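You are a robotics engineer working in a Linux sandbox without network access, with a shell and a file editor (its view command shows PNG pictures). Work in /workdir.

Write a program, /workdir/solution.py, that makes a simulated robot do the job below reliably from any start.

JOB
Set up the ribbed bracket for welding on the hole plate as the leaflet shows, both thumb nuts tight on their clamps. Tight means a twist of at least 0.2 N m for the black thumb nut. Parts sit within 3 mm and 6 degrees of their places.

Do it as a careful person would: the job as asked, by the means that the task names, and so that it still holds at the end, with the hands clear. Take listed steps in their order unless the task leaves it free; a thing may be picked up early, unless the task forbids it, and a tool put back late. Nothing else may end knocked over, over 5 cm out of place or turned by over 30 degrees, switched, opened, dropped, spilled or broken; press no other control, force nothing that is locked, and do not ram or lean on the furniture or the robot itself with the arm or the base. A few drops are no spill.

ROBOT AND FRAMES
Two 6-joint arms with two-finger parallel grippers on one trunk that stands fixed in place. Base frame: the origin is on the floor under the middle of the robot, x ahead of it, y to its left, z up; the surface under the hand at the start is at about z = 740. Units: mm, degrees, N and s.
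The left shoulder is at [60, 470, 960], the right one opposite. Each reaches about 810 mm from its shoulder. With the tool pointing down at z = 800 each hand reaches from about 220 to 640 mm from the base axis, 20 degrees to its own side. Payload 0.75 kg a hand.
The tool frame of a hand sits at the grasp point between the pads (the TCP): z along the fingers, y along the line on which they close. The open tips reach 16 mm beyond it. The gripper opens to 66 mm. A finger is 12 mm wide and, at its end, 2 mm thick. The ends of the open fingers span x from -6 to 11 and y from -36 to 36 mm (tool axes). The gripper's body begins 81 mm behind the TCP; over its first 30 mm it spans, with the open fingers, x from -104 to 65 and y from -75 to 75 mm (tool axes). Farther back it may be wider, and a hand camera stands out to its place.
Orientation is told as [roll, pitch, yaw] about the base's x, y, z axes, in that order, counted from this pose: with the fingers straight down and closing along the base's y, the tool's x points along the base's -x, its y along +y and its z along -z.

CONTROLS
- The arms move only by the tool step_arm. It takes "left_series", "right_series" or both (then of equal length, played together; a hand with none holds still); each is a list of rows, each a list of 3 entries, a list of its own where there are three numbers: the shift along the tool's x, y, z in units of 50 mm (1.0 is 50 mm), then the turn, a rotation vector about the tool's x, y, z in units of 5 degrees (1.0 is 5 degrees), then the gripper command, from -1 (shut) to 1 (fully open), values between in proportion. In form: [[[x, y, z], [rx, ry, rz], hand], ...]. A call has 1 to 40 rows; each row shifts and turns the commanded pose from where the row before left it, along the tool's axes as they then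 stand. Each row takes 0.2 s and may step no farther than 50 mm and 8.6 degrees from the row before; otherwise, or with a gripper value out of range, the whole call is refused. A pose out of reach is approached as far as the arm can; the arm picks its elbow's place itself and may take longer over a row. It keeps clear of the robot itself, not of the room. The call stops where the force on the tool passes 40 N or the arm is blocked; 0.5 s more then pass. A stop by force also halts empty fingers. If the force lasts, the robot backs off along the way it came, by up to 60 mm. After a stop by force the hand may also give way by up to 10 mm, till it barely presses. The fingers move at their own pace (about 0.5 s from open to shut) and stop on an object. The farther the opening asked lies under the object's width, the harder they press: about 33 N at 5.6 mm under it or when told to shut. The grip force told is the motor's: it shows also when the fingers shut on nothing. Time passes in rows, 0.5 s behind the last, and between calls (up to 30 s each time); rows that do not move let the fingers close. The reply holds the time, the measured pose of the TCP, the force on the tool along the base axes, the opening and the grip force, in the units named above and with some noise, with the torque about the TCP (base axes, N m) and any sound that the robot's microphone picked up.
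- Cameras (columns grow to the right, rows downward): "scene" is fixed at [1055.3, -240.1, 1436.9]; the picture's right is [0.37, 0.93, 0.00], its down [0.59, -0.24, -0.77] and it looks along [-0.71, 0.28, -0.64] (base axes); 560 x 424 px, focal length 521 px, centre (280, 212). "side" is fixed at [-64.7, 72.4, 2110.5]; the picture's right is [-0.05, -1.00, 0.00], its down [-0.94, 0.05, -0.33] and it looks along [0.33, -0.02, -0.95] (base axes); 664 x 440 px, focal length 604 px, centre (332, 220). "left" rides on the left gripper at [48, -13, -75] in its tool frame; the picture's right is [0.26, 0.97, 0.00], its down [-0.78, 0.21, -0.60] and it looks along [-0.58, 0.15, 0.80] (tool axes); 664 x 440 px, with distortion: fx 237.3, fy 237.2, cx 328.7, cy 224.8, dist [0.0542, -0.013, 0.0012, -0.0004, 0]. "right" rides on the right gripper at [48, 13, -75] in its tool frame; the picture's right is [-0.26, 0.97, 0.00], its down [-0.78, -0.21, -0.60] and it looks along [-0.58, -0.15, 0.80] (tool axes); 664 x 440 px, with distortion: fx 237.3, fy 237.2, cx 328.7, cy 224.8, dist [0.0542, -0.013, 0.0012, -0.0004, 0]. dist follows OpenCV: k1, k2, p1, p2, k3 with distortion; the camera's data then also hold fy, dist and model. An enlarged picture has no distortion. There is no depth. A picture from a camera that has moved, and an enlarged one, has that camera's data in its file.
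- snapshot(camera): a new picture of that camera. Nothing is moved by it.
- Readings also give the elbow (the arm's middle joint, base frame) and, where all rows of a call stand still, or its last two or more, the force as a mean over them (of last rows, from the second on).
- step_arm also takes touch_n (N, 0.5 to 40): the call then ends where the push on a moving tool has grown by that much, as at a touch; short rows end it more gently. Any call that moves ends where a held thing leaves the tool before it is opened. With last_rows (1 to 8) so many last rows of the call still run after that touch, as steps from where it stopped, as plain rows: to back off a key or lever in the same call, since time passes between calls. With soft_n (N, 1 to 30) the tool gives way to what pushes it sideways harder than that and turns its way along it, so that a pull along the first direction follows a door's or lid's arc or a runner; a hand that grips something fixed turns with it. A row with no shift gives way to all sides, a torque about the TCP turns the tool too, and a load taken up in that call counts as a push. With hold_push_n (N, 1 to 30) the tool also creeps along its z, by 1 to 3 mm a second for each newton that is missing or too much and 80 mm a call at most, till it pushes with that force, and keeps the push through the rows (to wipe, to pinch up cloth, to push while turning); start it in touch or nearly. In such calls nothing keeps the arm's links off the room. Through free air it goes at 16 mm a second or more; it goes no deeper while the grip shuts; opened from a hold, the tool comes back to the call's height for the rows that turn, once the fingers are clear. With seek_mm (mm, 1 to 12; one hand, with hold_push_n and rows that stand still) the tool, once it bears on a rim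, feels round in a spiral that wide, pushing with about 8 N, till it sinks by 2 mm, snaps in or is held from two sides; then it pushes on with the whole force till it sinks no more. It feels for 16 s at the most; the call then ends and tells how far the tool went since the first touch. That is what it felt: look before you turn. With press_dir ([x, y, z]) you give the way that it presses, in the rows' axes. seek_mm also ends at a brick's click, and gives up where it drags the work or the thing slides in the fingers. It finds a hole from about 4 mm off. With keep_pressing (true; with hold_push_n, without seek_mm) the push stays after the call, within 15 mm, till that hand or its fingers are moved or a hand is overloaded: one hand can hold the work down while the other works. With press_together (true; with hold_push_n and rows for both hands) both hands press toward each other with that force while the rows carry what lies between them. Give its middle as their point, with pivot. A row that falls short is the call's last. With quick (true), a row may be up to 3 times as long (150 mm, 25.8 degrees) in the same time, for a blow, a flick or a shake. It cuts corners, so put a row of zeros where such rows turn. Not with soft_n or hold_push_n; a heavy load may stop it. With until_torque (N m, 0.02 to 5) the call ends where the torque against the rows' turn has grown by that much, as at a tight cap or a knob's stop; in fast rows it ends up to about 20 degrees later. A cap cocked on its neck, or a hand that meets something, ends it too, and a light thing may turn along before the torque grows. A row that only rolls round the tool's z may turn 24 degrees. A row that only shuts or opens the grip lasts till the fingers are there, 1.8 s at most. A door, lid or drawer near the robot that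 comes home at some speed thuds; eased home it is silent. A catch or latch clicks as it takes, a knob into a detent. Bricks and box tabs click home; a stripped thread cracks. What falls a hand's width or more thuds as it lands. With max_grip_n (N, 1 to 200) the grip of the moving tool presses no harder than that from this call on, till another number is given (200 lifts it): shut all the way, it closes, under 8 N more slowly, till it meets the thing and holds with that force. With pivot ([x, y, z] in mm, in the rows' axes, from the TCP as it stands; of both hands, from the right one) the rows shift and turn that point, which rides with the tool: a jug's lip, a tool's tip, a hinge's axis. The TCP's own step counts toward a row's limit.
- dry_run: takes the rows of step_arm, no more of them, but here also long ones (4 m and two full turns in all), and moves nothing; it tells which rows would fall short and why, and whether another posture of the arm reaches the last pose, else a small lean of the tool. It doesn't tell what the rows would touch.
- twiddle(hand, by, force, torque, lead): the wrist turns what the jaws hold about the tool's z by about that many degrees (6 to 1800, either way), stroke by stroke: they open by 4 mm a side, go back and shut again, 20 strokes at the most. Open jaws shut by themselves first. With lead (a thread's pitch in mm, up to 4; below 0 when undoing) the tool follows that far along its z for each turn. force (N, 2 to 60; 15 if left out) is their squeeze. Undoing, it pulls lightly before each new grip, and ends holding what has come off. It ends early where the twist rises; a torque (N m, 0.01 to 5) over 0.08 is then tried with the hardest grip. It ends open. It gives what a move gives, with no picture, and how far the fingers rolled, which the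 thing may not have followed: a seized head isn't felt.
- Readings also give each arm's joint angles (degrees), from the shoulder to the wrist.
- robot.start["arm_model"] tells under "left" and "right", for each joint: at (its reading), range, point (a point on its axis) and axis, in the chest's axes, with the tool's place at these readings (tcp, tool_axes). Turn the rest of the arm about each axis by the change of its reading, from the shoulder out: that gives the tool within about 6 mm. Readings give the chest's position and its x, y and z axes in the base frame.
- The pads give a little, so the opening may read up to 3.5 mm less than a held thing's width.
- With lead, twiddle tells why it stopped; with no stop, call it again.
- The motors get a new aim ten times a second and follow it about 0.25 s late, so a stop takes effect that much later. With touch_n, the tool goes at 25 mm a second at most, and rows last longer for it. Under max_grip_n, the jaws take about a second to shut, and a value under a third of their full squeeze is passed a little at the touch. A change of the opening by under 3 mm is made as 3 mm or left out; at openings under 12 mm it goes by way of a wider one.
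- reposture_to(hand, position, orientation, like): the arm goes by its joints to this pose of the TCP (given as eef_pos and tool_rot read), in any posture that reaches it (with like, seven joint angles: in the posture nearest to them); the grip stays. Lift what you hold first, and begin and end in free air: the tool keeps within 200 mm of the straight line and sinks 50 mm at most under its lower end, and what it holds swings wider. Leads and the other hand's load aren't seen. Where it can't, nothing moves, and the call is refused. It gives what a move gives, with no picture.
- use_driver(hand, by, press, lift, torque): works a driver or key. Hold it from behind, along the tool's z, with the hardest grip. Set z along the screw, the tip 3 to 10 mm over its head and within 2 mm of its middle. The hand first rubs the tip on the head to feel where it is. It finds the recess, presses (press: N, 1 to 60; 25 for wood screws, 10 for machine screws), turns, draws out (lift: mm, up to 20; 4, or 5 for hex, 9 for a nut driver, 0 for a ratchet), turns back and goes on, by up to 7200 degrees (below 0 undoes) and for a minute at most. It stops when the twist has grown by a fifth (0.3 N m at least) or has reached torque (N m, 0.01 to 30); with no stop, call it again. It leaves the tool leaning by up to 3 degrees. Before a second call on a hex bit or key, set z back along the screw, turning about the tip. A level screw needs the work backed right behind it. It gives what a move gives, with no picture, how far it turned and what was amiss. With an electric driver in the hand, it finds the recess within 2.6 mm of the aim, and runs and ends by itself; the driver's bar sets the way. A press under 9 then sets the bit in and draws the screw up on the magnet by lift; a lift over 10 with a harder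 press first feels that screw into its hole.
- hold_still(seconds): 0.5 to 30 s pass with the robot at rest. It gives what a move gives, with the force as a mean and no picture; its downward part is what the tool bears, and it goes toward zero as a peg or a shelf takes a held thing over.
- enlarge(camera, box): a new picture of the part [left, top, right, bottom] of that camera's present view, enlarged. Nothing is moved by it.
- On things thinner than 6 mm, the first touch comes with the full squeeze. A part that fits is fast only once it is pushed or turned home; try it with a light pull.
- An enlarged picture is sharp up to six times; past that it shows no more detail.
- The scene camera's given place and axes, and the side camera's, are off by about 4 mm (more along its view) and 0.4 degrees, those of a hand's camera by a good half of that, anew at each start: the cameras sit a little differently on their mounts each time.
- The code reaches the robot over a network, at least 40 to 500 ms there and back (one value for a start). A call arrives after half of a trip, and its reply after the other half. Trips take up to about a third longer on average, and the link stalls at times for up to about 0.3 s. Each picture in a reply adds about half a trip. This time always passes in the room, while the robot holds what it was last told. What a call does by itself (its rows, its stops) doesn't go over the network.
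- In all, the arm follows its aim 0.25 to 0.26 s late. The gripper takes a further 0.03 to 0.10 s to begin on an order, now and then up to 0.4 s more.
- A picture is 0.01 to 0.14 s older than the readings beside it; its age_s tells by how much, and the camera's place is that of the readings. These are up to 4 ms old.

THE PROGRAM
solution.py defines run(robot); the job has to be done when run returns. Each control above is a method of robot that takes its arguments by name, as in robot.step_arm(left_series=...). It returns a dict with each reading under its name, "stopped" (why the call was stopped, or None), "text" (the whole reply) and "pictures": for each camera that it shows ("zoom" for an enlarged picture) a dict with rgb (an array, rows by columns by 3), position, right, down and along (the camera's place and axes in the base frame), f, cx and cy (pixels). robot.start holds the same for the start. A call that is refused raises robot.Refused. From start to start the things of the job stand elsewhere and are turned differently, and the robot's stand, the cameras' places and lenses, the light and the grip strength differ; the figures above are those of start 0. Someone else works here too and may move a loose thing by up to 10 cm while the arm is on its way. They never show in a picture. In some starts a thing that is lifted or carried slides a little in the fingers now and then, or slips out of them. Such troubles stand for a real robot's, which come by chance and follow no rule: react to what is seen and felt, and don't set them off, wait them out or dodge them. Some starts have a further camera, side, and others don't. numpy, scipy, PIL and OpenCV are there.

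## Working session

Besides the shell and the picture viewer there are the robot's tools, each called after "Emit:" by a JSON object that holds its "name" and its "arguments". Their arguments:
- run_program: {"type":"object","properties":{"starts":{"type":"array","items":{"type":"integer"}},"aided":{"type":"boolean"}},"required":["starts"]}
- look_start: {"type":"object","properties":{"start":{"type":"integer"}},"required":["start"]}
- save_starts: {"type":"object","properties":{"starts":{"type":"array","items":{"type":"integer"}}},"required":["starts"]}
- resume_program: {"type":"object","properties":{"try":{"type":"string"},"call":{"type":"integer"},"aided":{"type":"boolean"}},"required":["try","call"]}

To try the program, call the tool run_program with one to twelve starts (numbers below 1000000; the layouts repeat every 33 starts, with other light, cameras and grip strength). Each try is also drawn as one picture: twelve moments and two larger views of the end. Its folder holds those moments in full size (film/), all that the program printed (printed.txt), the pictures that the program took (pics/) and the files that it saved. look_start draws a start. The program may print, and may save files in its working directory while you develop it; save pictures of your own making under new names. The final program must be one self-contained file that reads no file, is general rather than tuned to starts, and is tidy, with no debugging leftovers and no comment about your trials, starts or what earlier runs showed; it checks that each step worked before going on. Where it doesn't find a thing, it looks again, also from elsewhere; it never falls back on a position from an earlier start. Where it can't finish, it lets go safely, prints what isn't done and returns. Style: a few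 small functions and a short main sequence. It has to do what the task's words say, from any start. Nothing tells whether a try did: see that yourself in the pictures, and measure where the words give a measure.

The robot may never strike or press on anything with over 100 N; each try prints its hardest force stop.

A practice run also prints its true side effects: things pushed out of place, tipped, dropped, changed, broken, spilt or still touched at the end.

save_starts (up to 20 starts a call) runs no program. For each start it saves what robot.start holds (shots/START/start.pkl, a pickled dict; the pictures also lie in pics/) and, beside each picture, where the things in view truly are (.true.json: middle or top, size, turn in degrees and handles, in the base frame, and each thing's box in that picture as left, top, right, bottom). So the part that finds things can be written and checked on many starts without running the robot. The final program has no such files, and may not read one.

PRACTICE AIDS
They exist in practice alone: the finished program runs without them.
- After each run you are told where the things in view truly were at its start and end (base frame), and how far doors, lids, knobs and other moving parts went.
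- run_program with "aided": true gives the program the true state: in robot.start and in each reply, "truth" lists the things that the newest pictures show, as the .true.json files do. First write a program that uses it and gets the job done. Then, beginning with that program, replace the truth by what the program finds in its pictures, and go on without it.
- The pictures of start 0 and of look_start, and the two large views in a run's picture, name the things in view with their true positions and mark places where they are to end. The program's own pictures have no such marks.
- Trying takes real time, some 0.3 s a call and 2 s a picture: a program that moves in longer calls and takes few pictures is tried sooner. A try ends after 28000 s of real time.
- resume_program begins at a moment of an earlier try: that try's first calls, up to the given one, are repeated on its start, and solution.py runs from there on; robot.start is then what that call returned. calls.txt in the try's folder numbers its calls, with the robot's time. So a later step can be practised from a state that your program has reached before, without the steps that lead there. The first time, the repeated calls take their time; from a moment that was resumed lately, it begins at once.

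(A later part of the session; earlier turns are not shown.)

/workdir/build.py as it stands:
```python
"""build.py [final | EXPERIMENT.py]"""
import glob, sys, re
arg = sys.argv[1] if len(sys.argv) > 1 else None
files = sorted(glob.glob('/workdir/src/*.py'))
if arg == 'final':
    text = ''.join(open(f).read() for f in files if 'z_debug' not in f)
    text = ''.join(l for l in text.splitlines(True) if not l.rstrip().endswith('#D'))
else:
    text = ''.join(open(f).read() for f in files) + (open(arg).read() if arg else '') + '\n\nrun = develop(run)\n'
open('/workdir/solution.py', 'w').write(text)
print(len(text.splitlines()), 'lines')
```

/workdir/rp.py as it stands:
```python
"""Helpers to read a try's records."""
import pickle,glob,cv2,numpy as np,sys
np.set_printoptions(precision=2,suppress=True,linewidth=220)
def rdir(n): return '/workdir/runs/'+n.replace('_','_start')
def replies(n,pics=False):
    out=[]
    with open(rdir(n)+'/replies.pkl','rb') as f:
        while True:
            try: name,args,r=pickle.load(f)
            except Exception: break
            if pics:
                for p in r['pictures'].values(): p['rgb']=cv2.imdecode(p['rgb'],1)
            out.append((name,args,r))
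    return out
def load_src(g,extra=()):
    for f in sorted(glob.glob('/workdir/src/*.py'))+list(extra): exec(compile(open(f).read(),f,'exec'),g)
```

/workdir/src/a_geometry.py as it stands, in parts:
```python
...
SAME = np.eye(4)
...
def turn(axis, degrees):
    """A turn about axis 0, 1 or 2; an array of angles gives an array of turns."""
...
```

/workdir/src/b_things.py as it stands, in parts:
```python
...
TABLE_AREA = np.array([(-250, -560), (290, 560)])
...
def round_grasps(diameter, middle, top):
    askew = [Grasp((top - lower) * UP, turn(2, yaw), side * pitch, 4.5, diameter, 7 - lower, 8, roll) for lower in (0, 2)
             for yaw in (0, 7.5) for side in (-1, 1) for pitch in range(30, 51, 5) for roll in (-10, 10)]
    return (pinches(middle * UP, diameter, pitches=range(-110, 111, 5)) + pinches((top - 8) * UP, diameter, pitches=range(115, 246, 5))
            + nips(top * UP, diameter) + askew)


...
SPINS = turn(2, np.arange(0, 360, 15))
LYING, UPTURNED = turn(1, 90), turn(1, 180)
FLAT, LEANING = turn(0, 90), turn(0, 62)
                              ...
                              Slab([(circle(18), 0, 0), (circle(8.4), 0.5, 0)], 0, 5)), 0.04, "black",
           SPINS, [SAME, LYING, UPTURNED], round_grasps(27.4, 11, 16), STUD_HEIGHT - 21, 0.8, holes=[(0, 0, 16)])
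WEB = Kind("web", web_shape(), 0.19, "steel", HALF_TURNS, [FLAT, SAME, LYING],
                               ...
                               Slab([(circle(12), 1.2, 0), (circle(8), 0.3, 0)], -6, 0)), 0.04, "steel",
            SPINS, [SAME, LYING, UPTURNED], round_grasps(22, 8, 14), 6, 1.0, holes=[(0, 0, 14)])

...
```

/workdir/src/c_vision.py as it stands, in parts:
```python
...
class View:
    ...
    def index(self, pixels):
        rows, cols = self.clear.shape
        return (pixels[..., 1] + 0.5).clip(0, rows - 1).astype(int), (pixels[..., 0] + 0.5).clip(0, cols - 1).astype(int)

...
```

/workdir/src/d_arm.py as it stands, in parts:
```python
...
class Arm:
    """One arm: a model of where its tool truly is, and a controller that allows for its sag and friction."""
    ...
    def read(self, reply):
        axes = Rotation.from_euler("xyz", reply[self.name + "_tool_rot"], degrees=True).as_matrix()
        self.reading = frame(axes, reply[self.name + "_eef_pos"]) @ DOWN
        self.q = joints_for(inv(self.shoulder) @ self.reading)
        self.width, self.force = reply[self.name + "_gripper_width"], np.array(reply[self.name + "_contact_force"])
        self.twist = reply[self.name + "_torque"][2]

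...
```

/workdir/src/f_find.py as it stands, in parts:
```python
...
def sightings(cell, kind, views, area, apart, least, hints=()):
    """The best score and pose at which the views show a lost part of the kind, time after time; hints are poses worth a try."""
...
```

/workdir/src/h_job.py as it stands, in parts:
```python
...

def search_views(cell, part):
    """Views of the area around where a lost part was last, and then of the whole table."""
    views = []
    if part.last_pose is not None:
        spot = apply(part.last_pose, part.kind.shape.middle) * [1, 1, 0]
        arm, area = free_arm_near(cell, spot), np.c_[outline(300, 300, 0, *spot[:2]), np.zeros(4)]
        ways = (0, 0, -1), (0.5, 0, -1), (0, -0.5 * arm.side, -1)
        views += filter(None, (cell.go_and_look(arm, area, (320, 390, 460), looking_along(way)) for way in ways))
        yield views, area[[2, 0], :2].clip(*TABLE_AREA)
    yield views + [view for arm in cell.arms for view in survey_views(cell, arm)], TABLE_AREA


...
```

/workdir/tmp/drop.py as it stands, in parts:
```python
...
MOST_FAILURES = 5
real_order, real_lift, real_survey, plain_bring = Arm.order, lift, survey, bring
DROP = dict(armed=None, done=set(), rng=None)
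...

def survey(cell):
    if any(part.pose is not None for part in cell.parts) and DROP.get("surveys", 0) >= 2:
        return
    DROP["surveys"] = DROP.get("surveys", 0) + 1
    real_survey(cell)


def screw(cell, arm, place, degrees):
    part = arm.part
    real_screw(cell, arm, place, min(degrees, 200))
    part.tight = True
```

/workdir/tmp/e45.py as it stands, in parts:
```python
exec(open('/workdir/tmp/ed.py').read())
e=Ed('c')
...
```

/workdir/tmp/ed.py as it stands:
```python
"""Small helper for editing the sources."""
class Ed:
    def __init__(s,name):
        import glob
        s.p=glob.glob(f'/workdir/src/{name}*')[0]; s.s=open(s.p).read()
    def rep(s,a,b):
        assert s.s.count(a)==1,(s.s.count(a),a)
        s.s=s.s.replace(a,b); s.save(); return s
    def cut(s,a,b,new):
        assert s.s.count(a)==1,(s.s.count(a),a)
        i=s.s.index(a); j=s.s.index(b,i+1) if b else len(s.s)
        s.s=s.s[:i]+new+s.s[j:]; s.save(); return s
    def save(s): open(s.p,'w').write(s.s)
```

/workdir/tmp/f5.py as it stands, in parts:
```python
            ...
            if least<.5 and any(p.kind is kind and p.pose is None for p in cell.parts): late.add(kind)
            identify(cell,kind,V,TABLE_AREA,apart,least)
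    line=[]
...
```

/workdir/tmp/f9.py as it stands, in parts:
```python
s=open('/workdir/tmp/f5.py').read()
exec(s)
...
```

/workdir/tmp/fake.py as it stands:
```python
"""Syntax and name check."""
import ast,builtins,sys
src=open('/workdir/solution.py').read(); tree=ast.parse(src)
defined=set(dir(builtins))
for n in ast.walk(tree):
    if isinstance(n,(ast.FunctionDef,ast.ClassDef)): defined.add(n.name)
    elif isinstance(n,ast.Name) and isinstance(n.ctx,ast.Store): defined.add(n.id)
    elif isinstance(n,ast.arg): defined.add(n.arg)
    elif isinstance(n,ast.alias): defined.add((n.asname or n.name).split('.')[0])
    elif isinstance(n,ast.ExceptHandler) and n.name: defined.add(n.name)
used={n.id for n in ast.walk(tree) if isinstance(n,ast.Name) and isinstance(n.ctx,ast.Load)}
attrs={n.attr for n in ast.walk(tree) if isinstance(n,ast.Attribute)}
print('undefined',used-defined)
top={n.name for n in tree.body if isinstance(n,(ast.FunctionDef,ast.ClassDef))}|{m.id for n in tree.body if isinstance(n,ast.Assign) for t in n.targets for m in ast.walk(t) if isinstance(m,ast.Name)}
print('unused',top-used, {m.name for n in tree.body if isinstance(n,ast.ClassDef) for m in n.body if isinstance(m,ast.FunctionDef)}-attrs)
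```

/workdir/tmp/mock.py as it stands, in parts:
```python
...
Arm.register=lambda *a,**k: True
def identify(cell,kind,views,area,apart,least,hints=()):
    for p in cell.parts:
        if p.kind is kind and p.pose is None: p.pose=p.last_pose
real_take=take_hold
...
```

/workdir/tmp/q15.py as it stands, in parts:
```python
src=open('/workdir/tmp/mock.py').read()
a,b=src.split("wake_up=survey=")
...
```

View /workdir/tmp/a.png

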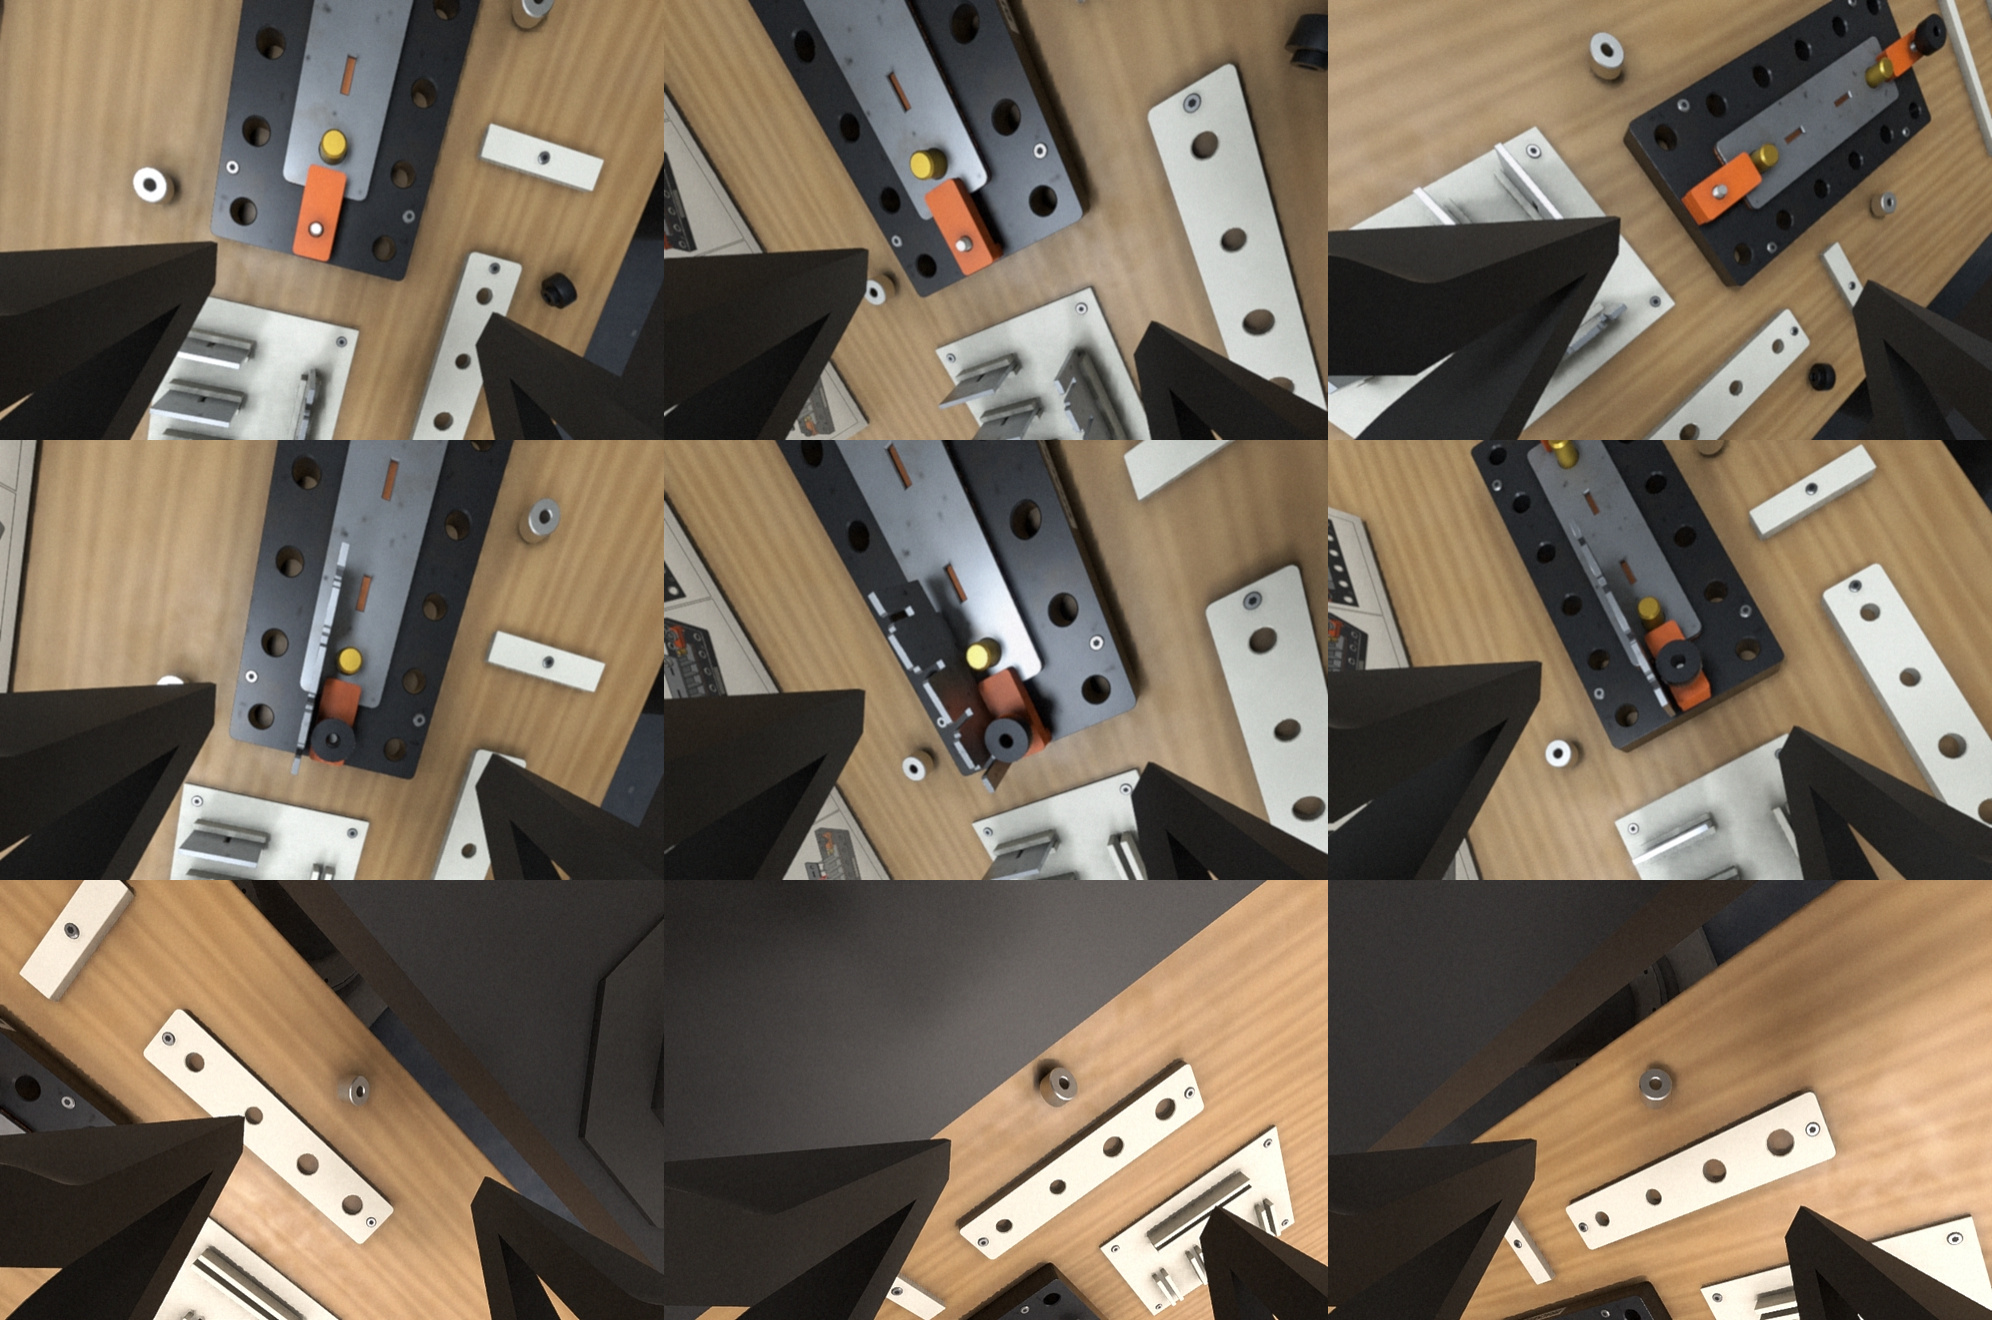

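```bash
cd /workdir; export OMP_NUM_THREADS=1; cat tmp/o0.txt; cat > tmp/e1.py <<'E'
exec(open('/workdir/tmp/ed.py').read())
b=Ed('b')
b.rep("LYING, UPTURNED = turn(1, 90), turn(1, 180)","TIPPED, LYING, UPTURNED = turn(1, [45, 90, 180])")
b.rep("SPINS, [SAME, LYING, UPTURNED], round_grasps(27.4","SPINS, [SAME, TIPPED, LYING, UPTURNED], round_grasps(27.4")
b.rep("SPINS, [SAME, LYING, UPTURNED], round_grasps(22","SPINS, [SAME, TIPPED, LYING, UPTURNED], round_grasps(22")
s=open('/workdir/tmp/f5.py').read()
s=s.replace("            identify(cell,kind,V,TABLE_AREA,apart,least)","""            lost=[p for p in cell.parts if p.kind is kind and p.pose is None]
            for p,(_,pose) in zip(lost,sightings(cell,kind,V,TABLE_AREA,apart,least)): p.pose=pose""")
open('/workdir/tmp/f5.py','w').write(s)
s=open('/workdir/tmp/mock.py').read()
s=s.replace("""def identify(cell,kind,views,area,apart,least,hints=()):
    for p in cell.parts:
        if p.kind is kind and p.pose is None: p.pose=p.last_pose""","""def sightings(cell,kind,views,area,apart,least,hints=()):
    for p in cell.parts:
        if p.kind is kind and p.pose is None: yield 0.6,p.last_pose""")
open('/workdir/tmp/mock.py','w').write(s)
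E
python3 tmp/e1.py; python3 build.py; python3 tmp/s5.py 031_51:786 031_50:303 031_52:362 031_51:425; (timeout 500 python3 tmp/f5.py 0 > tmp/o0.txt 2>&1 &); timeout 500 python3 tmp/f5.py 1 > tmp/o1.txt 2>&1; cat tmp/o0.txt tmp/o1.txt
```

```text
031_52:576 rib [([65.0, 281.0, -7.0], 64)] 50s | 0.40n [-23. 298.  -6.] | 0.38n HIT3 z0.4 
49.0, 2.0], 90), ([65.0, 281.0, -7.0], 64)] 46s | 0.35n [-134.  130.   -4.] | 0.33n [-75. -79.  -1.] | 0.32n [ -3. -44.  33.] MISS
2340 lines
031_51:786 weld boss [([-207.0, 237.0, -14.0], 44)] 7s | 0.37n HIT0 z0.7 
031_50:303 thumb nut [([-124.0, -33.0, -17.0], 0)] 2s | 0.72 HIT1 z1.0 
031_52:362 thumb nut [([-141.0, -173.0, -11.0], 90)] 2s | 0.54 HIT1 z-0.0 
031_51:425 thumb nut [([1.0, -161.0, -17.0], 0)] 1s | 0.74 HIT1 z1.0 
025_0 49s web .45/.00 rib .43/.00 foot .70/.35 top .65/.39 copp .74/.30 clam .60/.00 pin .63/.18 nut .69/.00 boss* BAD[(.53, 1.24, 1.0), (.39, 3.0, -1.0)]/.21
025_2 27s web .43/.00 rib .45/.00 foot .76/.44 top .80/.41 copp .80/.19 clam .71/.35 pin .71/.18 nut .72/.00 boss .54/.00
025_11 42s web .42/.00 rib .48/.00 foot .66/.49 top .62/.41 copp .76/.19 clam .74/.00 pin .77/.19 nut .68/.37 boss* .46/.37
025_14 27s web .50/.00 rib .46/.00 foot .77/.51 top .72/.43 copp .77/.32 clam .68/.00 pin .71/.30 nut .67/.00 boss .58/.27
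025_16 23s web .44/.00 rib .40/.00 foot .73/.50 top .74/.43 copp .77/.40 clam .70/.00 pin* BAD[(.7, 3.62, 1.0), 'LOST']/.28 nut .66/.00 boss .54/.00
024_17 26s web .44/.00 rib .42/.00 foot .73/.45 top .70/.35 copp .80/.00 clam .73/.00 pin .67/.00 nut .67/.31 boss .57/.25
024_5 27s web .47/.00 rib .45/.00 foot .72/.43 top .69/.41 copp .75/.24 clam .65/.00 pin .56/.00 nut .69/.34 boss* .51/.26
024_7 31s web .40/.00 rib .40/.00 foot .70/.52 top .72/.39 copp .77/.27 clam .58/.00 pin* .47/.20 nut .65/.26 boss* .49/.29
024_9 31s web .44/.00 rib .43/.00 foot .70/.44 top .74/.40 copp .73/.26 clam .70/.00 pin .71/.26 nut .72/.00 boss* .51/.27
023_18 31s web .45/.00 rib .41/.00 foot .73/.45 top .72/.39 copp .75/.23 clam .65/.00 pin .64/.30 nut .68/.00 boss* .52/.29
018_1 30s web .46/.00 rib .42/.00 foot .68/.38 top .71/.38 copp .78/.00 clam .68/.00 pin .63/.28 nut .72/.00 boss* .42/.18
023_3 29s web .36/.00 rib .40/.00 foot .67/.44 top .58/.43 copp .61/.21 clam .69/.00 pin .60/.22 nut .58/.00 boss* .49/.20
025_1 35s web .44/.00 rib .42/.00 foot .72/.46 top .68/.48 copp .69/.00 clam .60/.00 pin .66/.20 nut .64/.39 boss* .41/.25
025_3 30s web .39/.00 rib .37/.00 foot .64/.48 top .65/.41 copp .66/.24 clam .68/.35 pin .60/.21 nut .59/.00 boss* .45/.39
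025_13 33s web .45/.00 rib .42/.00 foot .67/.52 top .71/.42 copp .73/.24 clam .69/.29 pin .65/.22 nut .68/.29 boss* .46/.29
025_15 37s web .41/.00 rib .40/.00 foot .74/.44 top .71/.46 copp .75/.27 clam .72/.00 pin .66/.00 nut .66/.00 boss* .50/.00
024_12 29s web .43/.00 rib .42/.00 foot .73/.46 top .76/.42 copp .69/.21 clam .70/.00 pin .68/.16 nut .61/.00 boss* .46/.00
024_4 42s web .43/.00 rib .45/.00 foot .71/.39 top .73/.46 copp .75/.19 clam .65/.00 pin .66/.16 nut* BAD[(.73, 1.44, 1.0), (.34, 5.88, .01)]/.33 boss .55/.39
024_6 28s web .47/.00 rib .47/.00 foot .70/.47 top .71/.35 copp .75/.23 clam .73/.00 pin .72/.26 nut .67/.38 boss .56/.32
024_8 54s web .43/.00 rib .41/.00 foot .70/.45 top .74/.41 copp .72/.20 clam .67/.00 pin .62/.31 nut .67/.34 boss* .46/.32
023_10 36s web .47/.00 rib .44/.00 foot .72/.36 top .69/.41 copp .76/.15 clam .64/.23 pin .77/.27 nut .70/.00 boss* .46/.32
018_0 25s web .38/.00 rib .39/.00 foot .64/.49 top .71/.43 copp .71/.26 clam .65/.00 pin .57/.26 nut .69/.27 boss* .44/.00
018_14 20s web .47/.00 rib .46/.00 foot .79/.50 top .77/.44 copp .75/.41 clam .74/.00 pin .59/.20 nut .68/.00 boss .56/.24
023_5 28s web .44/.00 rib .45/.00 foot .72/.40 top .68/.40 copp .77/.26 clam .61/.00 pin .56/.00 nut .68/.00 boss* .50/.00
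```

```bash
cd /workdir; export OMP_NUM_THREADS=1; python3 - <<'E'
s=open('tmp/drop.py').read()
i=s.index("def survey(cell):"); j=s.index("def screw(")
s=s[:i]+'''def search_views(cell, part):
    views = real_search_views(cell, part)
    if part.last_pose is not None:
        yield next(views)
    DROP["surveys"] = DROP.get("surveys", 0) + 1
    if DROP["surveys"] <= 3:
        yield from views


'''+s[j:]
s=s.replace("real_order, real_lift, real_survey, plain_bring = Arm.order, lift, survey, bring","real_order, real_lift, real_search_views = Arm.order, lift, search_views")
open('tmp/drop.py','w').write(s)
E
cp -r src tmp/src_v9; python3 build.py; python3 tmp/fake.py; (timeout 400 python3 tmp/mock.py 1 0.08 > tmp/o0.txt 2>&1 &); timeout 400 python3 tmp/mock.py 29 0.05 > tmp/o1.txt 2>&1; tail -n 30 tmp/o0.txt | cut -c1-200; tail -n 30 tmp/o1.txt | cut -c1-200
```

```text
2340 lines
undefined set()
unused {'LOG'} {'__getattr__', '__init__'}
423 plan thumb nut 0.5 ('right', 'fit', array([ 0.,  0., 11.]), 27.4, 10, 10)
437 MISHAP the thumb nut lies another way round 
439 plan thumb nut 20.6 ('right', 'set down', array([0., 0., 8.]), 27.4, 50, 40)
451 leg thumb nut 17.3 set down
464 plan thumb nut 4.1 ('right', 'fit', array([ 0.,  0., 11.]), 27.4, 40, 50)
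475 leg thumb nut 2.7 fit
486 nut 2.3 17 0 [-0.2  0.1 -5.3  0.   0.  -0. ]
514 plan thumb nut 0.3 ('right', 'fit', array([ 0.,  0., 11.]), 27.4, 10, 10)
523 MISHAP the thumb nut lies another way round 
526 plan thumb nut 21.2 ('right', 'set down', array([0., 0., 8.]), 27.4, 55, 35)
531 MISHAP the thumb nut lies another way round 
534 plan thumb nut 0.5 ('right', 'fit', array([ 0.,  0., 11.]), 27.4, 5, 5)
540 MISHAP the thumb nut lies another way round 
542 plan thumb nut 21.0 ('right', 'set down', array([0., 0., 8.]), 27.4, 50, 40)
555 leg thumb nut 17.4 set down
570 plan thumb nut 4.1 ('right', 'fit', array([ 0.,  0., 11.]), 27.4, 45, 45)
585 leg thumb nut 2.1 fit
594 nut 2.3 17 0 [-0.3  0.1 -5.3 -0.   0.   0. ]
622 plan thumb nut 0.9 ('right', 'fit', array([ 0.,  0., 11.]), 27.4, 5, 5)
632 MISHAP the thumb nut lies another way round 
634 plan thumb nut 21.4 ('right', 'set down', array([0., 0., 8.]), 27.4, 50, 40)
645 leg thumb nut 18.2 set down
657 plan thumb nut 6.3 ('right', 'fit', array([ 0. ,  0. , 13.5]), 27.4, 40, 50)
669 leg thumb nut 2.7 fit
679 nut 2.3 17 0 [-0.1  0.2 -5.3  0.   0.  -0. ]
707 plan thumb nut 1.3 ('right', 'fit', array([ 0.,  0., 11.]), 27.4, 10, 10)
721 MISHAP the thumb nut lies another way round 
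Stopped, as a thumb nut could not be fitted: the thumb nut lies another way round. Not fitted: thumb nut, thumb nut, web, rib, rib, rib, rib, top plate, weld boss, weld boss
721 GAVE UP a thumb nut could not be fitted: the thumb nut lies another way round
START 1 sim time 730 cpu 23 left ['thumb nut', 'thumb nut', 'web', 'rib', 'rib', 'rib', 'rib', 'top plate', 'weld boss', 'weld boss']
500 leg thumb nut 19.7 set down
511 plan thumb nut 5.3 ('left', 'fit', array([ 0.,  0., 11.]), 27.4, 42, 50)
525 leg thumb nut 3.0 fit
535 nut 2.6 15 1 [ 0.  0. -5. -0. -0.  0.]
562 plan thumb nut 1.0 ('left', 'fit', array([ 0.,  0., 11.]), 27.4, 10, 10)
569 MISHAP the thumb nut lies another way round 
572 plan thumb nut 22.6 ('left', 'set down', array([0., 0., 8.]), 27.4, 55, 35)
585 leg thumb nut 19.2 set down
597 plan thumb nut 6.3 ('left', 'fit', array([ 0. ,  0. , 13.5]), 27.4, 40, 50)
608 leg thumb nut 3.4 fit
618 nut 2.6 15 1 [ 0. -0. -5. -0. -0.  0.]
645 plan thumb nut 0.1 ('left', 'fit', array([ 0.,  0., 11.]), 27.4, 5, 5)
656 MISHAP the thumb nut lies another way round 
658 plan thumb nut 22.1 ('left', 'set down', array([0., 0., 8.]), 27.4, 55, 38)
669 leg thumb nut 18.1 set down
681 plan thumb nut 5.3 ('left', 'fit', array([ 0.,  0., 11.]), 27.4, 35, 55)
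692 leg thumb nut 3.9 fit
702 nut 2.6 14 0 [-0. -0. -5. -0. -0.  0.]
729 plan thumb nut 0.6 ('left', 'fit', array([ 0.,  0., 11.]), 27.4, 15, 15)
738 MISHAP the thumb nut lies another way round 
741 plan thumb nut 23.1 ('left', 'set down', array([0., 0., 8.]), 27.4, 50, 40)
752 leg thumb nut 19.2 set down
766 plan thumb nut 7.4 ('left', 'fit', array([ 0. ,  0. , 13.5]), 27.4, 40, 50)
777 leg thumb nut 3.4 fit
788 nut 2.5 15 1 [-0.   0.1 -5.1 -0.  -0.   0. ]
815 plan thumb nut 2.2 ('left', 'fit', array([ 0.,  0., 11.]), 27.4, 25, 25)
822 MISHAP the thumb nut lies another way round 
Stopped, as a thumb nut could not be fitted: the thumb nut lies another way round. Not fitted: thumb nut, web, rib, rib, rib, rib, top plate, weld boss, weld boss
822 GAVE UP a thumb nut could not be fitted: the thumb nut lies another way round
START 29 sim time 830 cpu 27 left ['thumb nut', 'web', 'rib', 'rib', 'rib', 'rib', 'top plate', 'weld boss', 'weld boss']
```

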